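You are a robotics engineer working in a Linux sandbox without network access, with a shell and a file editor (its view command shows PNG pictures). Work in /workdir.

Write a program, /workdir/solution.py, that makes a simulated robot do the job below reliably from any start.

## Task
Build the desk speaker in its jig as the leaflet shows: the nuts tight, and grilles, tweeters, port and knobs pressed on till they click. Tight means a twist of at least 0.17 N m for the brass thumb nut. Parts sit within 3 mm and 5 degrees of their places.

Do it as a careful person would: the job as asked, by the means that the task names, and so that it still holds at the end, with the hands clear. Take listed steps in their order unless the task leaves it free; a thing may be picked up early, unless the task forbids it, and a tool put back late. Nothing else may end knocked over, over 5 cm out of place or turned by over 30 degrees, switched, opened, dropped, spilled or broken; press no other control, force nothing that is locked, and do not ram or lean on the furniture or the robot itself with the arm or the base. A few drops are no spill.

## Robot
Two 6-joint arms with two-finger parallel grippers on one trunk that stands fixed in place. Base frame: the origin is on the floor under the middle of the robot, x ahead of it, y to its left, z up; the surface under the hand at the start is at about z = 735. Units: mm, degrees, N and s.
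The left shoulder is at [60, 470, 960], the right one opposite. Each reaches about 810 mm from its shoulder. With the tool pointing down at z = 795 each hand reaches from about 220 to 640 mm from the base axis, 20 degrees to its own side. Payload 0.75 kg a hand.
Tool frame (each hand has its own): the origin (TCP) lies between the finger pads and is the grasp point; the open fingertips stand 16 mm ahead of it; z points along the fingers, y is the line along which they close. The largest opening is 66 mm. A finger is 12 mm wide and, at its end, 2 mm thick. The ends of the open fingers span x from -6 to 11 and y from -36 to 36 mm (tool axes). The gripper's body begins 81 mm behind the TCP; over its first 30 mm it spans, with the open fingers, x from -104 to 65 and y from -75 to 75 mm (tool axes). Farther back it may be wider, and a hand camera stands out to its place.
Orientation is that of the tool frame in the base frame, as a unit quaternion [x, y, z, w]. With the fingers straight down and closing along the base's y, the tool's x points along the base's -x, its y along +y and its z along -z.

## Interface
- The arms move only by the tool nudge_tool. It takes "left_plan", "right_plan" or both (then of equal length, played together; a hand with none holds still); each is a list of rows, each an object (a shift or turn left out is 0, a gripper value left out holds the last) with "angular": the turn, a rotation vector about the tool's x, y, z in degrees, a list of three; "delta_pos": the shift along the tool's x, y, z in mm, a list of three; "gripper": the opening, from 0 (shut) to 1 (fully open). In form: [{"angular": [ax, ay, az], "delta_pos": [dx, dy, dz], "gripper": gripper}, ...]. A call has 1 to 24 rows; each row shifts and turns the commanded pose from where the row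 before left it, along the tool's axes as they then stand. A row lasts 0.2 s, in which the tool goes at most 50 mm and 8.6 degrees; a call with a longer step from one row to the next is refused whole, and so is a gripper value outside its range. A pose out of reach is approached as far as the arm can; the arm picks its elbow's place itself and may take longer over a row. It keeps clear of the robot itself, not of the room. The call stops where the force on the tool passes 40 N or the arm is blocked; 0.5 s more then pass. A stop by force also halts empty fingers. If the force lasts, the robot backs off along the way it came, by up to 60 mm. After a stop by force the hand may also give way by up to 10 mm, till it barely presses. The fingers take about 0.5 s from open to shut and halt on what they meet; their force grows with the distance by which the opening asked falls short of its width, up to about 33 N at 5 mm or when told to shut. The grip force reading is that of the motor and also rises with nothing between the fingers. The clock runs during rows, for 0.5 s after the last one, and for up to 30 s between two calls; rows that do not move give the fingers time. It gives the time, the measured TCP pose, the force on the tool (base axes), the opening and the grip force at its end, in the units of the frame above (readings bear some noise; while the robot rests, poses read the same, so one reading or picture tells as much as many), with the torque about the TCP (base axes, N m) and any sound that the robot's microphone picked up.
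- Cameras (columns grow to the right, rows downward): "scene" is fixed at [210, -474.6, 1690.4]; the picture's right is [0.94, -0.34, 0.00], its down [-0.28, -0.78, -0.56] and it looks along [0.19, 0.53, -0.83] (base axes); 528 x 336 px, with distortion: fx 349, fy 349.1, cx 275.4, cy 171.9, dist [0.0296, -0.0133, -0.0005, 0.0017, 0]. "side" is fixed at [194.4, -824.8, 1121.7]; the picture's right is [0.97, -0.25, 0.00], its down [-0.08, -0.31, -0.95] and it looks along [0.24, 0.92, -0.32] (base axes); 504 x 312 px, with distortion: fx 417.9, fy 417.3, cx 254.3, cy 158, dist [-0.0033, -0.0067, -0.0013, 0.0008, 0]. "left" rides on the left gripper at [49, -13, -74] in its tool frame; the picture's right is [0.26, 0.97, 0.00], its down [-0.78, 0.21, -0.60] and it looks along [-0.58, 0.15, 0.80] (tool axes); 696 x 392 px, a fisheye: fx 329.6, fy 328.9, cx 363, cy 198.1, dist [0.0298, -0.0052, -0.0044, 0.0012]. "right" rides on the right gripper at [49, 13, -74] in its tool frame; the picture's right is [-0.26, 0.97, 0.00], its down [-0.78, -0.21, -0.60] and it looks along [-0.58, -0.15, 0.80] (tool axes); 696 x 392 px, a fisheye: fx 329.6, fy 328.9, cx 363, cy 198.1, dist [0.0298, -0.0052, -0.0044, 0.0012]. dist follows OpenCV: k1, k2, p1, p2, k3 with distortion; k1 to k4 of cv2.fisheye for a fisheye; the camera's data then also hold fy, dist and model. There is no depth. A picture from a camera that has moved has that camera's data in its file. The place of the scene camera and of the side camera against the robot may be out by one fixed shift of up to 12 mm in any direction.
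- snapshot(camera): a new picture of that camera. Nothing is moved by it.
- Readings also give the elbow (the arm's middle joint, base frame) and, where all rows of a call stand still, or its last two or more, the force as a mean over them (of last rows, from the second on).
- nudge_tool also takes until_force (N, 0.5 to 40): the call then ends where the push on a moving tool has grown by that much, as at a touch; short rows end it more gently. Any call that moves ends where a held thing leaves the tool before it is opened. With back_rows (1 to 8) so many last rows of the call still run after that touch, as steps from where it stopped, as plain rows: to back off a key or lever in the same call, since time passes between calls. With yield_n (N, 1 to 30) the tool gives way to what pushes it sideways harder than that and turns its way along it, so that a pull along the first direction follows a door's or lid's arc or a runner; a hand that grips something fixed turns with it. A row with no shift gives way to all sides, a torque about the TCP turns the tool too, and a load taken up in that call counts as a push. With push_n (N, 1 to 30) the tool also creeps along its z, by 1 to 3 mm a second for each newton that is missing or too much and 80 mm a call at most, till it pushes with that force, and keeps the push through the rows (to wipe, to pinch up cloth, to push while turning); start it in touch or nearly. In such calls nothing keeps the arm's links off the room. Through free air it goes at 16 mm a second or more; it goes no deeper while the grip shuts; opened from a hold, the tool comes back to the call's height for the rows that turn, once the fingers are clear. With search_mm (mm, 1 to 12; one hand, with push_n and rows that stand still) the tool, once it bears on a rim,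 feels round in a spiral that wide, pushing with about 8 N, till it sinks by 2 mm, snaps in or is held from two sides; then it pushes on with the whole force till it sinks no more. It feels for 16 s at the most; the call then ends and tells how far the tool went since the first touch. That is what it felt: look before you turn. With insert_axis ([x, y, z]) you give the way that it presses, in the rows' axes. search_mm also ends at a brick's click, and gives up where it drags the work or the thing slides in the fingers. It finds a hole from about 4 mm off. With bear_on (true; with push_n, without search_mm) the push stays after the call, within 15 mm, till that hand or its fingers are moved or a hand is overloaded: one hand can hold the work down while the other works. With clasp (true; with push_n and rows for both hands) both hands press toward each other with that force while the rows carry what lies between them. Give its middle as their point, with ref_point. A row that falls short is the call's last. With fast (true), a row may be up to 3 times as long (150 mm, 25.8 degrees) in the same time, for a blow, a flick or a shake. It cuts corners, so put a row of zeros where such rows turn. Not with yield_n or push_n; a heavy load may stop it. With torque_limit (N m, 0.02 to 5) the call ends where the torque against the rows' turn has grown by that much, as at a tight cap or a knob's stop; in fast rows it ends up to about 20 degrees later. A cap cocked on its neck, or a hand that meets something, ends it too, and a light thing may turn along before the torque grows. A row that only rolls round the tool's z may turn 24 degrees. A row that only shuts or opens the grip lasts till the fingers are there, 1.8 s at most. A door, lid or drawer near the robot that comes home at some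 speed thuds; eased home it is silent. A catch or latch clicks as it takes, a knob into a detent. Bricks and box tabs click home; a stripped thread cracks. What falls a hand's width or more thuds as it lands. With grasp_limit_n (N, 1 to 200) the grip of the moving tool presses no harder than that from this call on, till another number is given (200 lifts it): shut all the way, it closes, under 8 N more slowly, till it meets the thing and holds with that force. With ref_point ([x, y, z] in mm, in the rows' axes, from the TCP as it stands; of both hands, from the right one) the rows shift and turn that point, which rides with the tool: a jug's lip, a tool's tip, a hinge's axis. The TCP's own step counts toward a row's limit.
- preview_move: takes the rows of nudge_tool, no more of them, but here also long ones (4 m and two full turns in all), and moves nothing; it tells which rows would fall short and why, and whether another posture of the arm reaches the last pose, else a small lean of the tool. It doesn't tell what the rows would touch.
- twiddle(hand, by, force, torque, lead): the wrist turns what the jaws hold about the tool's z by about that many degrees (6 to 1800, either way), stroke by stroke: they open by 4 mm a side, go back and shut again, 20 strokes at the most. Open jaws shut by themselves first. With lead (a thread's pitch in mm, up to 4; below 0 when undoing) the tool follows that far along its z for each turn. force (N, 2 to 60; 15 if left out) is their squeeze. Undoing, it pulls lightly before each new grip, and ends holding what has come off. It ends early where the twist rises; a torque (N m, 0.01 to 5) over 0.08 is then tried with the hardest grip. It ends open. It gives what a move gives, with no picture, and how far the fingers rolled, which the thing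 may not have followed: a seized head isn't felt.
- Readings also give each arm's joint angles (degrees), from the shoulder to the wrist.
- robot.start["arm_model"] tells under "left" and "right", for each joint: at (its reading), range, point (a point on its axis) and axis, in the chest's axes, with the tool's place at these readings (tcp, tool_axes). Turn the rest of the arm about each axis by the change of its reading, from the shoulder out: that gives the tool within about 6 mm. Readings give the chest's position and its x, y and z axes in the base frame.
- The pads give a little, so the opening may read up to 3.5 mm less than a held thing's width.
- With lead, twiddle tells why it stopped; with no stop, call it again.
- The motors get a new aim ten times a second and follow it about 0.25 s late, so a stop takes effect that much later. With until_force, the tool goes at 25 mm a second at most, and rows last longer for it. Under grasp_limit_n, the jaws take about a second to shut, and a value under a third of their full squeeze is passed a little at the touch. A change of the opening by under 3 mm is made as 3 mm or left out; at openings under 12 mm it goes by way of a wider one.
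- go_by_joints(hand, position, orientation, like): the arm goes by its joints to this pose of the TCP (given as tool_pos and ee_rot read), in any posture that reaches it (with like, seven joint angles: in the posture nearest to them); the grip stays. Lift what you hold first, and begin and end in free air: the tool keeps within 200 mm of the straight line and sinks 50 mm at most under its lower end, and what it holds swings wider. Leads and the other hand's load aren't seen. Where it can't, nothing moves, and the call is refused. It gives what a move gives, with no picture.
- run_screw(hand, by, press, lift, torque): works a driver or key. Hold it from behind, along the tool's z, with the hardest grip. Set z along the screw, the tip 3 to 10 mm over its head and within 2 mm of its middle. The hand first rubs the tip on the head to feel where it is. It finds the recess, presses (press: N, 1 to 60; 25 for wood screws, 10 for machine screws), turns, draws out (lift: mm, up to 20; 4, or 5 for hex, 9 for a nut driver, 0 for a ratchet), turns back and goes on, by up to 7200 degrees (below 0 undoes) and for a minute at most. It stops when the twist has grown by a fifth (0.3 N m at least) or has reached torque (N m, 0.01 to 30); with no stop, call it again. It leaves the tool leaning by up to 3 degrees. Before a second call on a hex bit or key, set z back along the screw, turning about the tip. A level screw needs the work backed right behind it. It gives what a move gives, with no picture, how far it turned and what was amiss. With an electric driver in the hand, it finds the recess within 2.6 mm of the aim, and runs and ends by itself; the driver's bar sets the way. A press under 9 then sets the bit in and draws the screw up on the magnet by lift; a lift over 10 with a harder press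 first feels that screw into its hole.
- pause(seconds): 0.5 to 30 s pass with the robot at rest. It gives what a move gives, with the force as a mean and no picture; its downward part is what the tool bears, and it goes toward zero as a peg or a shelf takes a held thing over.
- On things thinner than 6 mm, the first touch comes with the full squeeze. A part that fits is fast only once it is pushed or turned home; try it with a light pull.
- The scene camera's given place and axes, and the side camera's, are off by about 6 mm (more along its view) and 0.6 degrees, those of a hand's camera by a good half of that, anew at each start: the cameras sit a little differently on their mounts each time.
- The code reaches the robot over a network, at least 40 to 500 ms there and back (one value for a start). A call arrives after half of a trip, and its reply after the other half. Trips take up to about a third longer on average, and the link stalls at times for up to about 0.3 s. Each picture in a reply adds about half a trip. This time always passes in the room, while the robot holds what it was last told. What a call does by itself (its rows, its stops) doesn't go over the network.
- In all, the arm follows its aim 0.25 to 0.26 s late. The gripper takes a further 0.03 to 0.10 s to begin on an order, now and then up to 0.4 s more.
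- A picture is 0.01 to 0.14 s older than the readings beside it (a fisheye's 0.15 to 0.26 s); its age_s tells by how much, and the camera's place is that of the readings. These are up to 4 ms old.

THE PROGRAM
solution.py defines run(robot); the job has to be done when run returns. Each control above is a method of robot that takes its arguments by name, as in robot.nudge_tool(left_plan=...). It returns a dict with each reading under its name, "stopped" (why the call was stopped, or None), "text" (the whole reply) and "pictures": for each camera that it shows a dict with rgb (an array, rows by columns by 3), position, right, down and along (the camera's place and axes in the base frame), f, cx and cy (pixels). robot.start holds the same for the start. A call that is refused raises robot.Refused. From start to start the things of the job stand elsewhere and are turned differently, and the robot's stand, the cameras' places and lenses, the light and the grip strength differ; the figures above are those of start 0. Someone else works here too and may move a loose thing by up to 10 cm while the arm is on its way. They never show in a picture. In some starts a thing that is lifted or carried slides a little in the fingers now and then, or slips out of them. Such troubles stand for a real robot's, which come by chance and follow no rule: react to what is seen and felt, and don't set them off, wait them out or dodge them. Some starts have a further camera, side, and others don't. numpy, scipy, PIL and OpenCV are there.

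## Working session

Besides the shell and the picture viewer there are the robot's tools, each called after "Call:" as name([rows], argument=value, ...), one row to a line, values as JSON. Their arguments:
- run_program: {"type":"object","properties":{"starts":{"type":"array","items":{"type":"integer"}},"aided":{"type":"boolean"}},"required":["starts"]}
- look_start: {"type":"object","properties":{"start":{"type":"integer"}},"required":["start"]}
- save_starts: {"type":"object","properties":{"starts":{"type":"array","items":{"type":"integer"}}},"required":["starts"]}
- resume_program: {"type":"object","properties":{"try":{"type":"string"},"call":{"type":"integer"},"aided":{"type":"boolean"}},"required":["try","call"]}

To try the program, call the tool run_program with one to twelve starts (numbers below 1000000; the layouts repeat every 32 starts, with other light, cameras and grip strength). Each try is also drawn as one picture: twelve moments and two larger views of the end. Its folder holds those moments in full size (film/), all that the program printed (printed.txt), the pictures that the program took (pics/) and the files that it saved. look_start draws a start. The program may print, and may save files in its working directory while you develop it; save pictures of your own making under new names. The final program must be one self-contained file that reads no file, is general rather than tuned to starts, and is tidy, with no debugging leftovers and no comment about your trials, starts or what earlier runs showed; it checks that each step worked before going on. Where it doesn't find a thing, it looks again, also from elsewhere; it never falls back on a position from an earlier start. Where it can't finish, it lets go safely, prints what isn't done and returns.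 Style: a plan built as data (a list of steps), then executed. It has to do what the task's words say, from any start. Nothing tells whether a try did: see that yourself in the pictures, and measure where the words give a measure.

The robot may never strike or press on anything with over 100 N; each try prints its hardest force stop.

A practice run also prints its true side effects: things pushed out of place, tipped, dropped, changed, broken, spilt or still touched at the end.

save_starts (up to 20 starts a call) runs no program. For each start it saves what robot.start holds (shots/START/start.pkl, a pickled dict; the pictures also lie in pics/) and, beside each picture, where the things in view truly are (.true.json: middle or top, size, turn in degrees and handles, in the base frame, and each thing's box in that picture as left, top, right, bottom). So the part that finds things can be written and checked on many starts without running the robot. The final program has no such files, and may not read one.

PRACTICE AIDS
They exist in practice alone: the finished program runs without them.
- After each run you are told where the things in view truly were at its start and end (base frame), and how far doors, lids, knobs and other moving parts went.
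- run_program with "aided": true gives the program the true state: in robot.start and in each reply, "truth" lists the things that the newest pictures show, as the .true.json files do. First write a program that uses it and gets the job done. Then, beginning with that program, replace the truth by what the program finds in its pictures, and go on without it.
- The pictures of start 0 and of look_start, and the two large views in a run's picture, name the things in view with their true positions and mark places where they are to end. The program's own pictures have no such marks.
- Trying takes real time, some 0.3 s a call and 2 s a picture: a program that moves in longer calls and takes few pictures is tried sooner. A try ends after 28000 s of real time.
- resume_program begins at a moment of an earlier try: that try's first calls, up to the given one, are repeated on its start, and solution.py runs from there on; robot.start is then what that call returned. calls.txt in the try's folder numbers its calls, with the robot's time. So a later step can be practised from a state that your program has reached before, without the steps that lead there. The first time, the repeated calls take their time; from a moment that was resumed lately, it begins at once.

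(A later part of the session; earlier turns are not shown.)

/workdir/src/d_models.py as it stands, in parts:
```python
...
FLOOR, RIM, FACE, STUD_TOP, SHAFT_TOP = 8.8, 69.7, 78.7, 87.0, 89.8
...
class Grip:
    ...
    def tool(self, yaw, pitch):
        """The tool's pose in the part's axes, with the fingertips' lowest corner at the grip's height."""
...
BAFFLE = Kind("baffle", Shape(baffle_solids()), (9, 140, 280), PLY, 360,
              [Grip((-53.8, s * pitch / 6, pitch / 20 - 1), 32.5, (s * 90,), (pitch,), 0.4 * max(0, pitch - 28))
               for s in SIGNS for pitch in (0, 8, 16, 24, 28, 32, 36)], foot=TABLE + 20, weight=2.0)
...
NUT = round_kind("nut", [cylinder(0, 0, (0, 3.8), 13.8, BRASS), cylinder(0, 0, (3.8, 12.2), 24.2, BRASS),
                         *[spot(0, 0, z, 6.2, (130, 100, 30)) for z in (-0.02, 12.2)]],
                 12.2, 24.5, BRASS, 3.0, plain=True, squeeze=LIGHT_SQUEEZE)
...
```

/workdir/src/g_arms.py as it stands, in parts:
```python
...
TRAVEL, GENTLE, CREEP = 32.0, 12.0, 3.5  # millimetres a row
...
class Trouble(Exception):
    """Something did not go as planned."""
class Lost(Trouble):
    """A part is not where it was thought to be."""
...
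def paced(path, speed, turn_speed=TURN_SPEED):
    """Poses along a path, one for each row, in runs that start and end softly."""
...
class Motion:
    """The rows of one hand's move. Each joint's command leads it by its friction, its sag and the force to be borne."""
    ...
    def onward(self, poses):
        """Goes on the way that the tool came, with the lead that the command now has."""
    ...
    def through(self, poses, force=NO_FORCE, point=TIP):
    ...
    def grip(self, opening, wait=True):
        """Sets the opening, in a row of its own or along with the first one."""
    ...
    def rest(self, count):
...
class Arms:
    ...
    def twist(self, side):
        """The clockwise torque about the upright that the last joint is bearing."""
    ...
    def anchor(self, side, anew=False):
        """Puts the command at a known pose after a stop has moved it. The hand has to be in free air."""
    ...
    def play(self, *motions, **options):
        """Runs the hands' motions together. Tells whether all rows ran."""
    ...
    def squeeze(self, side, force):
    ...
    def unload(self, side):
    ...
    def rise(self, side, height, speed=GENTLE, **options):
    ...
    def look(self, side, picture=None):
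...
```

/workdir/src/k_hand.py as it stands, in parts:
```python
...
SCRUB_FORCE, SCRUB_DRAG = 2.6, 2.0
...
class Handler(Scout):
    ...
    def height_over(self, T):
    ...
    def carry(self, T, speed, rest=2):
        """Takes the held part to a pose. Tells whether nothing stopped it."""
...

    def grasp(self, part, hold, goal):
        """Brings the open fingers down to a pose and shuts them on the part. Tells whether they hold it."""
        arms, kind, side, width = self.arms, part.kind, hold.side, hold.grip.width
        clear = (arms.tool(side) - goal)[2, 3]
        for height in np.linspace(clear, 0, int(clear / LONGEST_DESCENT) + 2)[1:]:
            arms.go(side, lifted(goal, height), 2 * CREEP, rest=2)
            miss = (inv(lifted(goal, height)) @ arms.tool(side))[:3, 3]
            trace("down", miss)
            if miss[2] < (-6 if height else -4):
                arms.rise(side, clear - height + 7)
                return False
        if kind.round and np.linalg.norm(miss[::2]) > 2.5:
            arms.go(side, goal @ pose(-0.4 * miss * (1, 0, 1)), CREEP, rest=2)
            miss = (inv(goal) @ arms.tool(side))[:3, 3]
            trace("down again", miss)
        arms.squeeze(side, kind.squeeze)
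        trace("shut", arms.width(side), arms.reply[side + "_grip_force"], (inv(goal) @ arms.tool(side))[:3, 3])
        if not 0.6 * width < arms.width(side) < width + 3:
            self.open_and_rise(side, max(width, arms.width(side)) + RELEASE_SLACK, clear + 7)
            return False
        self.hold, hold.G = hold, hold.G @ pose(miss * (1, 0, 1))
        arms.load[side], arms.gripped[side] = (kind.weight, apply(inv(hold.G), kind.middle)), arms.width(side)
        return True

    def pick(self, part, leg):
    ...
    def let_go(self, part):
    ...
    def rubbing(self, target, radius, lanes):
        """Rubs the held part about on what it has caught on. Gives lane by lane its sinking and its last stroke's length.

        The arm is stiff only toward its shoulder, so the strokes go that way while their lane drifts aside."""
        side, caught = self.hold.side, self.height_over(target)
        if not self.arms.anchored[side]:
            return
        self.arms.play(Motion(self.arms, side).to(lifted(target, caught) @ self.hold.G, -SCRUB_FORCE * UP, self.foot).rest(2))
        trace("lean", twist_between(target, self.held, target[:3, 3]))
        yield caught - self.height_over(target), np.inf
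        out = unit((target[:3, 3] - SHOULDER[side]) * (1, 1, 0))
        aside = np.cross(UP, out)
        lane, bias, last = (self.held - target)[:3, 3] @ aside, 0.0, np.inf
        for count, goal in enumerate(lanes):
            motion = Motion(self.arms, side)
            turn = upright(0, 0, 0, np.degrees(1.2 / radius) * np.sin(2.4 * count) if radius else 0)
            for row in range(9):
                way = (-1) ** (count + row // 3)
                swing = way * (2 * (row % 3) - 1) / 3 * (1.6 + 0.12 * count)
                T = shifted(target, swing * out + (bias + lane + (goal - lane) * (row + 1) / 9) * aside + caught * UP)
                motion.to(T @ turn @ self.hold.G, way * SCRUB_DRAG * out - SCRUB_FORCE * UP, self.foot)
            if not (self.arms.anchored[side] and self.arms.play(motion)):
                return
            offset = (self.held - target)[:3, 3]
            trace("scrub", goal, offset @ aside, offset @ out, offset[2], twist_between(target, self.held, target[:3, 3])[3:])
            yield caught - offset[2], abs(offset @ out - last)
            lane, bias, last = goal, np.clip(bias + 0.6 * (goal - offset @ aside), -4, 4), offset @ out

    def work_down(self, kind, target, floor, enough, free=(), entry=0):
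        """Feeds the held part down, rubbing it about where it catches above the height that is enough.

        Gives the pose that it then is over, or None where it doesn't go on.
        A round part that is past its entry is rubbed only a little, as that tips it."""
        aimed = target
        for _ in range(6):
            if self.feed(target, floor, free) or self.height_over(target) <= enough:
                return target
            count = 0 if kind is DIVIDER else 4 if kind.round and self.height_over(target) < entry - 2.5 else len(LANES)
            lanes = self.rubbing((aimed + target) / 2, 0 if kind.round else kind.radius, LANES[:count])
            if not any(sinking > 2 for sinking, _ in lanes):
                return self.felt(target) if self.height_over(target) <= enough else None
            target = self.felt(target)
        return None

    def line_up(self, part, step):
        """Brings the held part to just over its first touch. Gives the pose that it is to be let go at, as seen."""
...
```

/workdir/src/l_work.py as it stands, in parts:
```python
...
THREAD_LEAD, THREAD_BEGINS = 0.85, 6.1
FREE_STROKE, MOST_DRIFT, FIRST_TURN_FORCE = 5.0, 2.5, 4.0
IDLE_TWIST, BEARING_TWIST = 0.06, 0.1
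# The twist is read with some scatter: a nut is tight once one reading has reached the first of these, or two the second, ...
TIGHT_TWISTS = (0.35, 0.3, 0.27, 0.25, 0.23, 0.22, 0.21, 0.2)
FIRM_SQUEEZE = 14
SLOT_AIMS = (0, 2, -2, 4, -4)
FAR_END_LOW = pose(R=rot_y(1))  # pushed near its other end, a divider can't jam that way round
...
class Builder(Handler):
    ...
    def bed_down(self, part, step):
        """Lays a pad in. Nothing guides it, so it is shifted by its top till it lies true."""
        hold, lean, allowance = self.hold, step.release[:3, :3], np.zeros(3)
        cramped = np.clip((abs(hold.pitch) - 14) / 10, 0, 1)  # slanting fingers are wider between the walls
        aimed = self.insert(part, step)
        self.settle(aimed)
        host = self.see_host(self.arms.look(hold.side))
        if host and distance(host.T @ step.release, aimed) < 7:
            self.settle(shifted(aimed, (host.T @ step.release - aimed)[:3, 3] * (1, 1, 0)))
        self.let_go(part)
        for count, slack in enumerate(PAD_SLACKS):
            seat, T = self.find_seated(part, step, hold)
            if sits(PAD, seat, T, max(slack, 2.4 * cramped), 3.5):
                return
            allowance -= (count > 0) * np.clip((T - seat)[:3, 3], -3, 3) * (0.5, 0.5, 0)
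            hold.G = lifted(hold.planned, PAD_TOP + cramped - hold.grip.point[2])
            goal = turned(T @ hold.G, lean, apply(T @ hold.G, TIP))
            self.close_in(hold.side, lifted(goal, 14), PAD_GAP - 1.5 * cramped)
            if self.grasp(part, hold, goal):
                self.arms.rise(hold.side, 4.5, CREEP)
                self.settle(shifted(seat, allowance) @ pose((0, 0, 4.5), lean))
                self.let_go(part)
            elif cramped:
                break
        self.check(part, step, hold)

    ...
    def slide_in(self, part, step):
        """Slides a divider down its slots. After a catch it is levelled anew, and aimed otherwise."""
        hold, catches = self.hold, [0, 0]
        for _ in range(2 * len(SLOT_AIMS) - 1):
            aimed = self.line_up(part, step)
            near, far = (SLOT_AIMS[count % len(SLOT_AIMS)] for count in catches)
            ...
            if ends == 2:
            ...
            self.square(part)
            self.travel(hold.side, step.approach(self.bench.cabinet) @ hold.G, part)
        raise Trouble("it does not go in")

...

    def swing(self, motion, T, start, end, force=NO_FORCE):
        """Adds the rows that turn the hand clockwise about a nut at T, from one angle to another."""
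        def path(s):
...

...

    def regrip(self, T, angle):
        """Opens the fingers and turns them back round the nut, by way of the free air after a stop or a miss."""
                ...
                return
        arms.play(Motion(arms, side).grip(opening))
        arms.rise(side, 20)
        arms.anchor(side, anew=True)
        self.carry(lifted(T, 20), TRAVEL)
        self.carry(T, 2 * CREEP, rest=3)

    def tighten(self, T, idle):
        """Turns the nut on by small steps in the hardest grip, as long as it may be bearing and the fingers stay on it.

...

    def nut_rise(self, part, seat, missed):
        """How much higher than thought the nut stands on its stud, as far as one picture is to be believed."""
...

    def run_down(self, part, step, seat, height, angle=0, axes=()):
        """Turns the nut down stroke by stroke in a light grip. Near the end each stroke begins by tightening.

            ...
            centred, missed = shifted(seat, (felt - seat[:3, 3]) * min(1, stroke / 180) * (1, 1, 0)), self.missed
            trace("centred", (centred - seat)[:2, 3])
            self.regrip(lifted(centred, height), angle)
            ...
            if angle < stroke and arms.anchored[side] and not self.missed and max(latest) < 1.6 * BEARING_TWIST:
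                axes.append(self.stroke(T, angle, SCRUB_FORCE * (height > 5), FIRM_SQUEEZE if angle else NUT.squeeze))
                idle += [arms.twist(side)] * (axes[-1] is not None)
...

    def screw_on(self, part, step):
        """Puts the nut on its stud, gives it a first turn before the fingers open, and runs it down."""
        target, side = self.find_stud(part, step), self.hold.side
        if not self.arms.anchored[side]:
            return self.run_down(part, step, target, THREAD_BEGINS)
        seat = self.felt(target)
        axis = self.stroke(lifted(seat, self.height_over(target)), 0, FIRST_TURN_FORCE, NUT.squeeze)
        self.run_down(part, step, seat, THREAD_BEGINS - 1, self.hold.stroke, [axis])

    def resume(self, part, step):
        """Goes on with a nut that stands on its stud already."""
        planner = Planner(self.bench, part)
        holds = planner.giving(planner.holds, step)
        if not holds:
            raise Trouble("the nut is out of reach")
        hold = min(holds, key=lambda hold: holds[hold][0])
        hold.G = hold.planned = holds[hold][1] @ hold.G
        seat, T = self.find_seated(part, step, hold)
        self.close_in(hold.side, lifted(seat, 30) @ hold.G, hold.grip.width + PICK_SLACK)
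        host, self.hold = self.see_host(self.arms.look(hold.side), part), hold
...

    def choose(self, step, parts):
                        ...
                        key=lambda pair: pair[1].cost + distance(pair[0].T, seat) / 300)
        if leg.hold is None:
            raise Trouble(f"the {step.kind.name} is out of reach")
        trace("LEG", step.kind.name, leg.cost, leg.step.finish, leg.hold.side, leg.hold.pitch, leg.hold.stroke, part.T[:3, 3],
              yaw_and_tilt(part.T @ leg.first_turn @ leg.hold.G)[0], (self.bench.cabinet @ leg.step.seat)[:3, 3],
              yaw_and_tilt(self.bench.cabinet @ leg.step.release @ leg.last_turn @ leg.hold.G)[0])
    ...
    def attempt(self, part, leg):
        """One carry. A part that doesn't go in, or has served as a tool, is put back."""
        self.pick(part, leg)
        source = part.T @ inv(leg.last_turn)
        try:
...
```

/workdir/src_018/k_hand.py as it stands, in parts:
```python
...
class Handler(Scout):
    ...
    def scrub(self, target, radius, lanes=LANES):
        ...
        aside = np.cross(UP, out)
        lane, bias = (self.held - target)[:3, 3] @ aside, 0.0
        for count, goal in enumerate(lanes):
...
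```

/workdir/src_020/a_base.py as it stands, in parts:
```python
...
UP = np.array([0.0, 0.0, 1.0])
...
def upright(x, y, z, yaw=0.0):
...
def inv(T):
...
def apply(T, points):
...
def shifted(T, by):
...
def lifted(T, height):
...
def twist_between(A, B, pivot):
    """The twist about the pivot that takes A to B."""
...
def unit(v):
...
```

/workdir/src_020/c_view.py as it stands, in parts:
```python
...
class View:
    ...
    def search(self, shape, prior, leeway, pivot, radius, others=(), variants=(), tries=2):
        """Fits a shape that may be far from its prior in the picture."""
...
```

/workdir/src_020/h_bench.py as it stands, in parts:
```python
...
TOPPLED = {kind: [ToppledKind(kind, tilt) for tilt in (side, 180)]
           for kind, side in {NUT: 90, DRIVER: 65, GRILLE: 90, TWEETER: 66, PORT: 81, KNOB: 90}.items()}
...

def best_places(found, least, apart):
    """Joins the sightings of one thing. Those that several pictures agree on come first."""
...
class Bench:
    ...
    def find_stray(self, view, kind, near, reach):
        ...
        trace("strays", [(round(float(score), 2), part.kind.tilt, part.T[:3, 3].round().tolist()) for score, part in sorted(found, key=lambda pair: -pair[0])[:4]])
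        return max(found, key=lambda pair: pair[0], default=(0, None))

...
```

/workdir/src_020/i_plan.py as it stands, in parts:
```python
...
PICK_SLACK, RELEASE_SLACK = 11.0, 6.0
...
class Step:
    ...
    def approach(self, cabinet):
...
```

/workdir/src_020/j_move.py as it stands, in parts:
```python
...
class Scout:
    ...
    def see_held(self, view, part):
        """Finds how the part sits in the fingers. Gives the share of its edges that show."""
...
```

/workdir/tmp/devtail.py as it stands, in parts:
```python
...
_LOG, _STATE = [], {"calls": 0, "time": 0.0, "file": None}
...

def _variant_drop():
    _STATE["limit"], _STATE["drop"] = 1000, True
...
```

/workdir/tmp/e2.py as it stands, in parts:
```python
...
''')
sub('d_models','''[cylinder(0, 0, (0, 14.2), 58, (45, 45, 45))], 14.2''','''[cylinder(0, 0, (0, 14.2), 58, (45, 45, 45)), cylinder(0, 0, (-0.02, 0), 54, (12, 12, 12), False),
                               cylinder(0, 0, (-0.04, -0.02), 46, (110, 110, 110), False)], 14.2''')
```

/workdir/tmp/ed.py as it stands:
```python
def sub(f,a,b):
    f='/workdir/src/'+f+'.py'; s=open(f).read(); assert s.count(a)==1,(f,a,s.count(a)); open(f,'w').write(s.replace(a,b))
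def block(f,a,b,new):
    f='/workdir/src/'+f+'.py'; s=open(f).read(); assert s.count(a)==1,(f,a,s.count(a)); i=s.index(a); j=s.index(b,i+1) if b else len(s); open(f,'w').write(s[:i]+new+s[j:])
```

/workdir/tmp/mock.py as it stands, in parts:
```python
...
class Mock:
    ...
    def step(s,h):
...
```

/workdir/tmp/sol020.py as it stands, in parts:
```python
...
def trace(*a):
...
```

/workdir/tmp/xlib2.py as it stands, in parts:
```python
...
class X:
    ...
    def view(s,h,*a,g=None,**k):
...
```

```bash
cd /workdir/tmp; cat > e22.py <<'EOF'
exec(open('ed.py').read())
sub('d_models','s * pitch / 6,','s * pitch / 5,')
sub('k_hand','''    def grasp(self, part, hold, goal):
        """Brings the open fingers down to a pose and shuts them on the part. Tells whether they hold it."""''','''    def grasp(self, part, hold, goal, most_short=4.0):
        """Brings the open fingers down to a pose and shuts them on the part. Tells whether they hold it."""''')
sub('k_hand','if miss[2] < (-6 if height else -4):','if -miss[2] > (6 if height else most_short):')
sub('l_work','if self.grasp(part, hold, goal):','if self.grasp(part, hold, goal, 3 - 0.8 * cramped):')
sub('k_hand','''Gives lane by lane its sinking and its last stroke's length.''','''Gives lane by lane how far it has sunk.''')
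sub('k_hand','yield caught - self.height_over(target), np.inf','yield caught - self.height_over(target)')
sub('k_hand','lane, bias, last = (self.held - target)[:3, 3] @ aside, 0.0, np.inf','lane, bias = (self.held - target)[:3, 3] @ aside, 0.0')
sub('k_hand','''            yield caught - offset[2], abs(offset @ out - last)
            lane, bias, last = goal, np.clip(bias + 0.6 * (goal - offset @ aside), -4, 4), offset @ out''','''            yield caught - offset[2]
            lane, bias = goal, np.clip(bias + 0.6 * (goal - offset @ aside), -4, 4)''')
sub('k_hand','any(sinking > 2 for sinking, _ in lanes)','any(sinking > 2 for sinking in lanes)')

sub('l_work','''FREE_STROKE, MOST_DRIFT, FIRST_TURN_FORCE = 5.0, 2.5, 4.0
''','''POISE_SLACKS, STUD_AIMS = (0.5, 0.6, 0.7, 0.9, 1.2), ((0, 0), (-1.5, 0), (1.5, 0), (0, 1.5), (0, -1.5))
FEATHER_SQUEEZE, FIRM_SQUEEZE = 1.5, 14  # under the first a nut gives way in the fingers
MOST_DRIFT = 2.5
''')
sub('l_work','''FIRM_SQUEEZE = 14
SLOT''','''SLOT''')
block('l_work','    def swing(self','    def regrip(self','''    def swing(self, motion, T, start, end):
        """Adds the rows that turn the hand clockwise about a nut at T, from one angle to another."""
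        def path(s):
            return T @ upright(0, 0, 0, -start - s * (end - start)) @ self.hold.G
        return motion.through(sum(paced(path, TRAVEL, 22 - 0.2 * abs(self.hold.pitch)), []))

    def stroke(self, T, start, squeeze):
        """Turns the nut at T from an angle to the stroke's end. Gives its axis as it has drawn the hand aside, or None."""
        arms, side, before = self.arms, self.hold.side, self.held
        across = unit(arms.tool(side)[:3, 1] * (1, 1, 0))
        ran = arms.play(self.swing(Motion(arms, side, True).grip(0), T, start, self.hold.stroke).rest(2), grasp_limit_n=squeeze)
        drawn, along, turn = (self.held - before)[:3, 3], np.cross(across, UP), np.radians(self.hold.stroke)
        trace("stroke", (T - self.bench.cabinet)[2, 3] - FACE, arms.twist(side), drawn, arms.width(side))
        if not ran or start or self.missed:
            return None
        off = drawn @ along / (1 - np.cos(turn))
        return before[:3, 3] + off * along + (drawn @ across - off * np.sin(turn)) * across

    def poise(self, T):
        """Lowers the held part to a pose from just over it, again till it hangs true there. Tells whether nothing stopped it."""
        aim = T
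        for slack in POISE_SLACKS:
            poses = [lifted(aim, height) @ self.hold.G for height in (2.5, 5, 5, 3.5, 2, 1, 0)]
            if not self.arms.play(Motion(self.arms, self.hold.side).through(poses).rest(2)):
                return False
            miss = (T - self.held)[:3, 3] * (1, 1, 0)
            trace("settle", twist_between(T, self.held, T[:3, 3]))
            if np.linalg.norm(miss) < slack:
                break
            aim = shifted(aim, 0.55 * miss)
        return True

    def set_on_stud(self, part, step, target):
        """Sinks the nut straight on its stud in a feather grip, so that nothing is jolted, and gives it a first turn."""
        arms, side = self.arms, self.hold.side
        if not self.poise(lifted(target, step.entry + 4.5)):
            return
        poses = [lifted(arms.tool(side), depth) for depth in np.linspace(0, 3.5 - self.height_over(target), 6)[1:]]
        arms.unload(side)
        ran = arms.play(Motion(arms, side).grip(0).onward(poses).rest(3), grasp_limit_n=FEATHER_SQUEEZE)
        trace("feed", twist_between(target, self.held, target[:3, 3]), arms.width(side))
        self.see_held(arms.look(side), part)
        trace("sunk", twist_between(target, self.held, target[:3, 3]), self.tipped)
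        if ran and not self.tipped and not self.missed:
            self.stroke(lifted(self.felt(target), self.height_over(target) - 1.5), 0, NUT.squeeze)

    def stays_on(self):
        """Draws the fingers up in a feather grip. Tells whether the nut stays behind."""
        arms, side = self.arms, self.hold.side
        arms.squeeze(side, FEATHER_SQUEEZE)
        start, width = arms.tool(side), arms.width(side)
        arms.rise(side, 20, 2 * CREEP, rest=4)
        trace("pulled", (arms.tool(side) - start)[:3, 3], width, arms.width(side))
        return self.missed or arms.width(side) < width - 3 or (arms.tool(side) - start)[2, 3] < 12

''')
block('l_work','        arms.play(Motion(arms, side).grip(opening))\n','    def tighten','''        arms.play(Motion(arms, side).grip(opening))
        arms.rise(side, 20 - self.height_over(T))
        arms.anchor(side, anew=True)
        self.carry(lifted(T, 20), TRAVEL)
        self.carry(T, 2 * CREEP, rest=3)

''')
block('l_work','    def run_down(self','            trace("centred"','''    def run_down(self, part, step, seat, height):
        """Turns the nut down stroke by stroke in a light grip. Near the end each stroke begins by tightening."""
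        arms, hold, side, stroke = self.arms, self.hold, self.hold.side, self.hold.stroke
        hold.G, angle, idle, twists, axes = hold.planned, 0, [IDLE_TWIST], [], []
        for count in range(5000 // stroke + 6):
            felt = np.median([axis for axis in axes if axis is not None] or [seat[:3, 3]], axis=0)
            aside = np.clip((felt - seat[:3, 3]) * min(1, stroke / 180), -MOST_DRIFT, MOST_DRIFT)
            centred, missed = shifted(seat, aside * (1, 1, 0)), self.missed
''')
sub('l_work','self.stroke(T, angle, SCRUB_FORCE * (height > 5), FIRM','self.stroke(T, angle, FIRM')
block('l_work','    def screw_on(self','    def resume','''    def screw_on(self, part, step):
        """Starts the nut on its stud, aiming a little otherwise as long as it comes off again, and runs it down."""
        arms, hold, side = self.arms, self.hold, self.hold.side
        for count in range(3):
            seat = self.line_up(part, step)
            along, across = STUD_AIMS[(count + 3 * len(self.bench.awkward)) % len(STUD_AIMS)]
            aside = unit(arms.tool(side)[:3, 1] * (1, 1, 0))
            self.set_on_stud(part, step, shifted(seat, along * np.cross(aside, UP) + across * aside))
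            if self.stays_on():
                arms.play(Motion(arms, side).grip(hold.grip.width + PICK_SLACK))
                arms.anchored[side] = False
                return self.run_down(part, step, seat, THREAD_BEGINS - 0.5)
            arms.squeeze(side, NUT.squeeze)
            arms.gripped[side] = arms.width(side)
            arms.anchor(side)
            self.carry(step.approach(self.bench.cabinet) @ inv(hold.G) @ hold.G, TRAVEL, rest=3)
        raise Trouble("it does not get on its stud")

''')
sub('l_work','step.approach(self.bench.cabinet) @ inv(hold.G) @ hold.G','step.approach(self.bench.cabinet)')

sub('l_work','''        if leg.hold is None:
            raise Trouble(f"the {step.kind.name} is out of reach")
        trace("LEG"''','''        if leg.hold: trace("LEG"''')
sub('l_work','''        self.pick(part, leg)
        source''','''        if leg.hold is None:
            raise Lost("it is out of reach")
        self.pick(part, leg)
        source''')

sub('h_bench','''def best_places(''','''def way_up(view, T):
    """A nut's two ends look much alike, so it counts as standing only where that fits the picture far better."""
    standing, upturned = (view.search(kind.shape, T, [2, 2, 2.5, 0.5, 0.5, 0.01], apply(T, NUT.middle), 10).share
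                          for kind in (NUT, TOPPLED[NUT][-1]))
    trace("way up", standing, upturned)
    return TOPPLED[NUT][-1] if upturned > 0.77 * standing else NUT


def best_places(''')
sub('h_bench','''        return max(found, key=lambda pair: pair[0], default=(0, None))''','''        score, part = max(found, key=lambda pair: pair[0], default=(0, None))
        if part and kind is NUT and part.kind.round:
            part.kind = way_up(view, part.T)
        return score, part''')
EOF
python e22.py; cat build.py; grep -n "class Toppled" -A22 ../src/b_shape.py; sed -n 84,100p ../src/d_models.py
```

```text
"""build.py [final] [start:steps ...]"""
import sys,glob,pickle,re,ast
src=''.join(open(f).read() for f in sorted(glob.glob('/workdir/src/[a-z]_*.py')))
if sys.argv[1:2]==['final']:
    lines=src.split('\n'); drop=set()
    for n in ast.walk(ast.parse(src)):
        if isinstance(n,ast.Expr) and isinstance(n.value,ast.Call) and getattr(n.value.func,'id','').startswith('trace'): drop|=set(range(n.lineno-1,n.end_lineno))
    src='\n'.join(l for i,l in enumerate(lines) if i not in drop)
else:
    steps={}
    for a in sys.argv[1:]:
        s,l,*v=a.split(':'); st=pickle.load(open(f'/workdir/shots/{s}/start.pkl','rb')) if s!='x' else {'left_tool_pos':(0,0,0)}
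        steps[tuple(round(v) for v in st['left_tool_pos'])]=([int(i) for i in l.split(',') if i] if l!='all' else list(range(20)),v)
    src+=open('/workdir/tmp/devtail.py').read()+f'\n\n_STEPS = {steps}\n'
compile(src,'solution.py','exec'); open('/workdir/solution.py','w').write(src)
159:class Toppled(Shape):
160-    """A round shape that has tipped over about its y axis, so that the light falls on its dark sides."""
161-
162-    LIT_BLACK = (90, 90, 90)
163-
164-    def __init__(self, shape, tilt):
165-        self.standing = Shape([(kind, size, self.LIT_BLACK if 30 < max(colour) < 60 else colour, edges or size[2] == 0)
166-                               for kind, size, colour, edges in shape.solids], shape.spacing)
167-        self.P = self.resting(tilt)
168-        edges = self._placed(self.standing.rigid_edges)
169-        super().__init__([box(*np.array([edges.min(0), edges.max(0)]).T[:3], (0, 0, 0))], plain=True)
170-        self.rigid_edges = edges
171-
172-    def resting(self, tilt):
173-        """The standing shape's pose when it touches the ground at a tilt, with its middle over the origin."""
174-        T = pose(R=rot_y(tilt)) @ pose(-self.standing.high[2] / 2 * UP)
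175-        corners = [(radius, 0, z) for _, _, z0, radius, _, z1 in self.standing.cylinders for z in (z0, z1)]
176-        return lifted(T, -apply(T, corners)[:, 2].min())
177-
178-    def _placed(self, rows):
179-        return np.c_[apply(self.P, rows[:, :3]), rows[:, 3:6] @ self.P[:3, :3].T, rows[:, 6]]
180-
181-    def edges(self, eye):
class Kind:
    """A sort of part.

    outline: the height and size of its plainest rim. period: the least turn that leaves it the same.
    foot: the height that it lies at in the kit. crisp: whether its edges tell how far away it is.
    rim: the opening at which the fingertips bear on its rim, to press it home."""

    def __init__(self, name, shape, outline, colour, period, grips,
                 foot=TABLE, weight=0.3, squeeze=FULL_SQUEEZE, crisp=True, rim=None):
        self.name, self.shape, self.colour = name, shape, np.array(colour, float)
        self.level, self.size, self.period, self.grips = outline[0], outline[1:], period, grips
        self.foot, self.weight, self.squeeze, self.crisp, self.rim = foot, weight, squeeze, crisp, rim
        self.round = len(self.size) == 1
        self.height = self.shape.high[2]
        self.radius = self.size[0] / 2 if self.round else float(np.hypot(*self.shape.high[:2]))
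        self.middle, self.tilt = self.height / 2 * UP, 0
```

```bash
cd /workdir/tmp; cat > e23.py <<'EOF'
exec(open('ed.py').read())
sub('l_work','''        arms, side = self.arms, self.hold.side
        arms.squeeze(side, FEATHER_SQUEEZE)''','''        arms, side = self.arms, self.hold.side
        arms.unload(side)
        arms.squeeze(side, FEATHER_SQUEEZE)''')
s=open('devtail.py').read()
if '_variant_stud' not in s:
    s=s.replace('def _variant_drop():','''def _variant_stud():
    def run_down(self, part, step, seat, height):
        self.hold.G = self.hold.planned
        self.regrip(lifted(seat, height), 0)
        height += self.nut_rise(part, lifted(step.seat, height), False)
        self.stroke(lifted(seat, height), 0, NUT.squeeze)
        self.let_go(part)
    Builder.run_down, _STATE["limit"] = run_down, 1000


def _variant_drop():''')
    open('devtail.py','w').write(s)
EOF
python e23.py; python build.py x:4,5,6,7,8,9,10:stud; cat mock.py | head -60; time python mock.py 3 7 2>&1 | tail -8; tail -30 trace.txt | cut -c1-150
```

```text
import sys,os,pickle,numpy as np
os.makedirs('/tmp/mock',exist_ok=True); os.chdir('/tmp/mock'); sys.path.insert(0,'/workdir/tmp')
exec(open('/workdir/solution.py').read())
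from truths import things
KINDS={'control amplifier':(AMPLIFIER,90),'battery pack':(BATTERY,90),'ply divider':(DIVIDER,0),'damping pad':(PAD,90),'front baffle':(BAFFLE,90),'brass thumb nut':(NUT,0),'full range driver':(DRIVER,0),'driver grille':(GRILLE,0),'small tweeter':(TWEETER,0)}
def layout(s):
    W=[[KINDS[t['name']][0],upright(*t['centre'][:2],t['foot_top_z'][0],t['yaw']+KINDS[t['name']][1])] for t in things(s)]
    B=[T for k,T in W if k is BAFFLE][0]; C=upright(B[0,3]+70,B[1,3]-328,CABINET_FOOT); rng=np.random.default_rng(s)
    for k,n in ((NUT,4),(DRIVER,2),(GRILLE,2),(TWEETER,2),(PORT,1),(KNOB,2)):
        while sum(w[0] is k for w in W)<n:
            T=upright(*(C[:2,3]+rng.uniform((-190,-480),(130,-190))),TABLE)
            if all(distance(T,U)>k.radius+j.radius+15 for j,U in W): W.append([k,T])
    return W,C
class Mock:
    class Refused(Exception): pass
    def __init__(s,n):
        s.start=st=pickle.load(open(f'/workdir/shots/{n}/start.pkl','rb')); s.W,s.C=layout(n); s.t=0; s.held={}
        rd=lambda h:pose(st[h+'_tool_pos'],Rotation.from_quat(st[h+'_ee_rot']).as_matrix())
        s.cmd={h:rd(h) for h in SIDES}; s.q={h:joints_of(h,rd(h)) for h in SIDES}; s.w=dict.fromkeys(SIDES,66.)
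        s.given={h:inv(rd(h))@picture_pose(st['pictures'][h]) for h in SIDES}; s.mount={h:find_mount([st['pictures'][h]],s.given[h]) for h in SIDES}
        s.err={h:np.random.default_rng(n+len(h)).normal(0,1,6)*[1,.4,.6,2,1.5,2] for h in SIDES}; s.rack=[T for k,T in s.W if k is DIVIDER]; s.rack=s.rack[0]*.5+s.rack[1]*.5
    def true(s,h): return chain(h,s.q[h]+s.err[h])[2]
    def step(s,h):
        c=joints_of(h,s.cmd[h]); old=s.q[h].copy()
        if h in s.held: k=s.held[h][0][0]; c=c-lead_for(h,s.q[h],k.weight*UP,apply(s.held[h][1],k.middle))
        a,b=(c-joint_lag(h,s.q[h],k*np.ones(6)*1.1) for k in (1,-1)); s.q[h]=np.clip(s.q[h],a,b)
        if h in s.held:
            k=s.held[h][0][0]; U=inv(s.C)@s.true(h)@s.held[h][1]; U0=inv(s.C)@chain(h,old+s.err[h])[2]@s.held[h][1]
            if abs(U[0,3])<70 and abs(U[1,3])<140:
                low={NUT:FACE+7,GRILLE:FACE+1,PORT:FACE-33,TWEETER:FACE-8,KNOB:FACE+3}.get(k,-99)
                if U[2,3]<low and U[2,3]<U0[2,3]: s.q[h]=old; s.snap|=np.random.rand()<.05
                if k is NUT and U[2,3]>FACE+9 and U[2,3]>U0[2,3] and s.t-s.__dict__.get("fast_t",-99)<6: s.q[h]=old
        if stretch(h,s.cmd[h])>604.5 or abs(c[5])>175 or c[4]<17 or abs(c[3])>140: trace('MOCK reach',stretch(h,s.cmd[h]),c)
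        if h in s.held: w,G=s.held[h]; w[1]=s.true(h)@G
    def tq(s): return float(np.random.choice([0.02,0.02,0.02,0.1,0.3]))
    def reply(s,text=''):
        s.t+=.7; r=dict(stopped=None,text=text,time=s.t)
        for h in SIDES:
            T=chain(h,s.q[h])[2]; r.update({h+'_tool_pos':T[:3,3].round(1),h+'_ee_rot':Rotation.from_matrix(T[:3,:3]).as_quat().round(3),h+'_width':s.w[h],h+'_force':[0,0,0],h+'_torque':[0,0,s.tq()],h+'_grip_force':0,h+'_joint angles':np.insert(s.q[h]*JOINT_SIGNS[h],2,0).round(1)})
        return r
    def grip(s,h,g):
        if h in s.held and g>s.w[h]:
            w=s.held.pop(h)[0]; U=inv(s.C)@w[1]; w[1]=upright(*w[1][:2,3],w[0].foot,yaw_of(w[1]))
            for st in PLAN:
                if st.kind is w[0] and distance(st.seat,U)<6: w[1][2,3]=CABINET_FOOT+st.seat[2,3]
        if g==0 and h not in s.held:
            tip=apply(s.true(h),TIP); d,w,gr=min(((np.linalg.norm(apply(w[1],gr.point)-tip),w,gr) for w in s.W for gr in w[0].grips),key=lambda a:a[0])
            if d<8: s.held[h]=w,inv(s.true(h))@w[1]; s.w[h]=gr.width-1
        if h not in s.held: s.w[h]=g
    def nudge_tool(s,**kw):
        s.snap=False
        if kw.get('fast'): s.fast_t=s.t
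        for h in SIDES:
            rows=kw.get(h+'_plan',[]); assert len(rows)<=24
            for r in rows:
                d,a=r.get('delta_pos',[0,0,0]),r.get('angular',[0,0,0]); k=3 if kw.get('fast') else 1; assert np.linalg.norm(d)<=50*k and np.linalg.norm(a)<=8.6*k
                s.cmd[h]=s.cmd[h]@pose(d,rot(a)); s.step(h); s.t+=.2
                if 'gripper' in r: s.grip(h,66*r['gripper'])
        s.snap|=any(apply(s.true(h),TIP)[2]<CABINET_FOOT+FACE-8 and h not in s.held and abs(s.true(h)[1,3]-s.C[1,3])<140 and abs(s.true(h)[0,3]-s.C[0,3])<80 for h in SIDES)
        return s.reply('snap' if s.snap else '')
Traceback (most recent call last):
  File "/workdir/tmp/mock.py", line 73, in <module>
    MOST_TRIES=4; run(m)
                  ~~~^^^
  File "<string>", line 2901, in run
IndexError: list index out of range
real	0m4.604s
user	0m4.684s
sys	0m0.057s
tail: cannot open 'trace.txt' for reading: No such file or directory
```

```bash
cd /workdir/tmp; tail -14 mock.py | cut -c1-220; python build.py; time python mock.py 3 6,7 2>&1 | tail -8; tail -50 /tmp/mock/trace.txt | cut -c1-150
```

```text
    def twiddle(s,hand,**k): s.held.pop(hand,0); s.w[hand]=33; return s.reply('twist')
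    def snapshot(s,camera):
        h=camera; p=dict(s.start['pictures'][h]); T=chain(h,s.q[h])[2]@s.given[h]; p.update(position=T[:3,3],right=T[:3,0],down=T[:3,1],along=T[:3,2])
        v=View(p,s.true(h)@s.mount[h]); px=np.dstack(np.meshgrid(np.arange(696.),np.arange(392.))).reshape(-1,2)
        col=cast_scene([(CABINET.shape,s.C),(RACK,s.rack)]+[(k.shape,U) for k,U in s.W],v.eye,v.rays(px))[1].reshape(392,696,3)
        for c in finger_pieces(s.w[h]): v.hide(apply(s.true(h),c),1)
        p['rgb']=(col*np.where(v.free,1,.1)[...,None]).astype(np.uint8); return dict(stopped=None,text='',pictures={h:p})
if __name__=='__main__':
    m=Mock(int(sys.argv[1]))
    if sys.argv[2:]: PLAN=[PLAN[int(i)] for i in sys.argv[2].split(',')]
    MOST_TRIES=4; run(m)
    for k,T in m.W:
        U=inv(m.C)@T
        if abs(U[0,3])<70 and abs(U[1,3])<140: print(k.name,U[:3,3],'%.1f %.1f'%(yaw_of(U),tilt_of(U)))
the nut could not be brought to its place
robot 498 s, real 134 s, 272 calls
baffle [ 0.13 -0.66 69.7 ] -0.0 0.0
226 414s held nut 1.00 60 [0.14 -0.01 -0.01 0.00 -0.02 0.00] 1.00 [0.14 -0.01 -0.01 0.00 -0.02 0.00]
226 414s host 0.97 418 [-0.28 -0.79 0.31 0.15 0.03 0.03]
226 414s line up [-0.10 -0.50 -16.2 0.19 0.11 0.08]
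228 416s held nut 1.00 60 [0.00 -0.00 -0.01 0.00 -0.02 0.00] 1.00 [0.01 -0.00 -0.01 0.00 -0.02 0.00]
228 416s host 0.99 353 [-0.36 -0.80 0.39 0.27 0.05 0.06]
228 416s line up [-0.34 0.16 -0.80 0.23 0.08 0.01]
229 418s settle [0.27 -0.24 0.90 -0.09 -0.07 0.03]
230 421s feed [0.30 -0.22 7.59 -0.10 -0.08 0.03] 23.50
231 421s held nut 1.00 60 [-0.00 0.00 0.00 0.00 -0.01 0.00] 1.00 [-0.00 0.00 0.00 0.00 -0.01 0.00]
231 421s sunk [0.31 -0.22 7.58 -0.11 -0.09 0.03] False
232 424s SAID nudge_tool None snap
232 424s stroke 6.48 0.02 [0.26 -0.15 -0.49] 23.50
234 429s pulled [-0.35 0.28 18.7] 23.50 23.50
237 434s held nut 0.98 59 [-0.00 0.00 0.00 0.00 -0.01 0.00] 1.00 [0.00 -0.00 -0.00 0.00 -0.01 0.00]
237 434s host 0.96 404 [-0.29 -0.85 0.33 0.18 0.01 0.03]
237 434s line up [-0.10 -0.71 -14.8 0.10 -0.04 0.07]
239 436s held nut 1.00 60 [0.00 -0.00 -0.00 0.00 -0.01 0.00] 1.00 [0.00 -0.00 0.00 0.00 -0.01 0.00]
239 436s host 0.97 344 [-0.31 -0.84 0.38 0.30 0.03 0.05]
239 436s line up [-0.18 0.07 -0.49 0.17 0.07 0.05]
240 438s settle [0.14 -0.10 0.52 -0.03 -0.03 -0.02]
241 441s feed [0.17 -0.09 7.38 -0.07 -0.04 -0.01] 23.50
242 441s held nut 1.00 60 [-0.00 0.00 0.00 0.00 -0.01 0.00] 1.00 [-0.00 0.00 0.00 0.00 -0.01 0.00]
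242 441s sunk [0.18 -0.09 7.37 -0.08 -0.05 -0.01] False
243 444s stroke 6.26 0.30 [0.15 -0.19 -0.79] 23.50
245 449s SAID nudge_tool None snap
245 449s pulled [-0.29 0.32 18.7] 23.50 23.50
248 454s held nut 0.98 59 [-0.00 0.00 0.01 0.00 -0.01 0.00] 0.98 [-0.01 0.01 0.01 0.00 -0.01 0.00]
248 454s host 0.97 408 [-0.31 -0.90 0.47 0.24 0.05 0.05]
248 454s line up [0.09 -0.88 -14.3 0.20 -0.04 0.05]
250 456s held nut 1.00 60 [-0.00 0.00 0.01 0.00 -0.01 0.00] 1.00 [-0.00 0.00 0.00 0.00 -0.01 0.00]
250 456s host 0.97 342 [-0.34 -0.84 0.39 0.32 0.04 0.06]
250 456s line up [-0.18 0.16 -0.59 0.13 0.03 -0.01]
251 458s settle [0.12 -0.08 0.50 -0.02 -0.03 -0.03]
252 461s SAID nudge_tool None snap
252 461s feed [0.25 -0.16 7.39 -0.05 -0.06 -0.02] 23.50
253 461s held nut 1.00 60 [-0.00 -0.00 0.00 0.00 -0.01 0.00] 1.00 [-0.01 0.00 0.01 0.00 -0.01 0.00]
253 461s sunk [0.25 -0.16 7.39 -0.05 -0.07 -0.02] False
254 464s SAID nudge_tool None snap
254 464s stroke 6.28 0.02 [0.15 -0.17 -0.79] 23.50
256 469s pulled [-0.34 0.38 18.7] 23.50 23.50
261 479s held nut 1.00 60 [-0.01 0.01 0.02 0.00 -0.01 0.00] 1.00 [-0.01 0.01 0.02 0.00 -0.01 0.00]
262 480s feed 20.40 [0.19 -0.12 20.8 -0.05 -0.01 0.03]
263 482s feed 16.30 [0.22 -0.19 16.7 -0.05 -0.00 0.03]
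264 484s feed 12.18 [0.26 -0.16 12.6 -0.04 -0.00 0.04]
265 485s feed 8.06 [0.19 -0.12 8.48 -0.04 -0.01 -0.00]
266 487s feed 3.98 [0.12 -0.08 4.27 -0.03 -0.00 -0.00]
267 489s feed -0.23 [0.15 -0.05 0.16 -0.05 -0.01 0.02]
268 491s feed -3.50 [-0.04 0.09 -3.24 -0.01 0.04 0.02]
269 493s TROUBLE nut it does not get on its stud
269 493s FAILED nut the nut could not be brought to its place
real	2m18.252s
user	3m3.827s
sys	0m6.426s
```

```bash
cd /workdir/tmp; python build.py x:4,5,6,7,8,9,10:stud; cp -r ../src ../src_021
```

```text
(no output)
```

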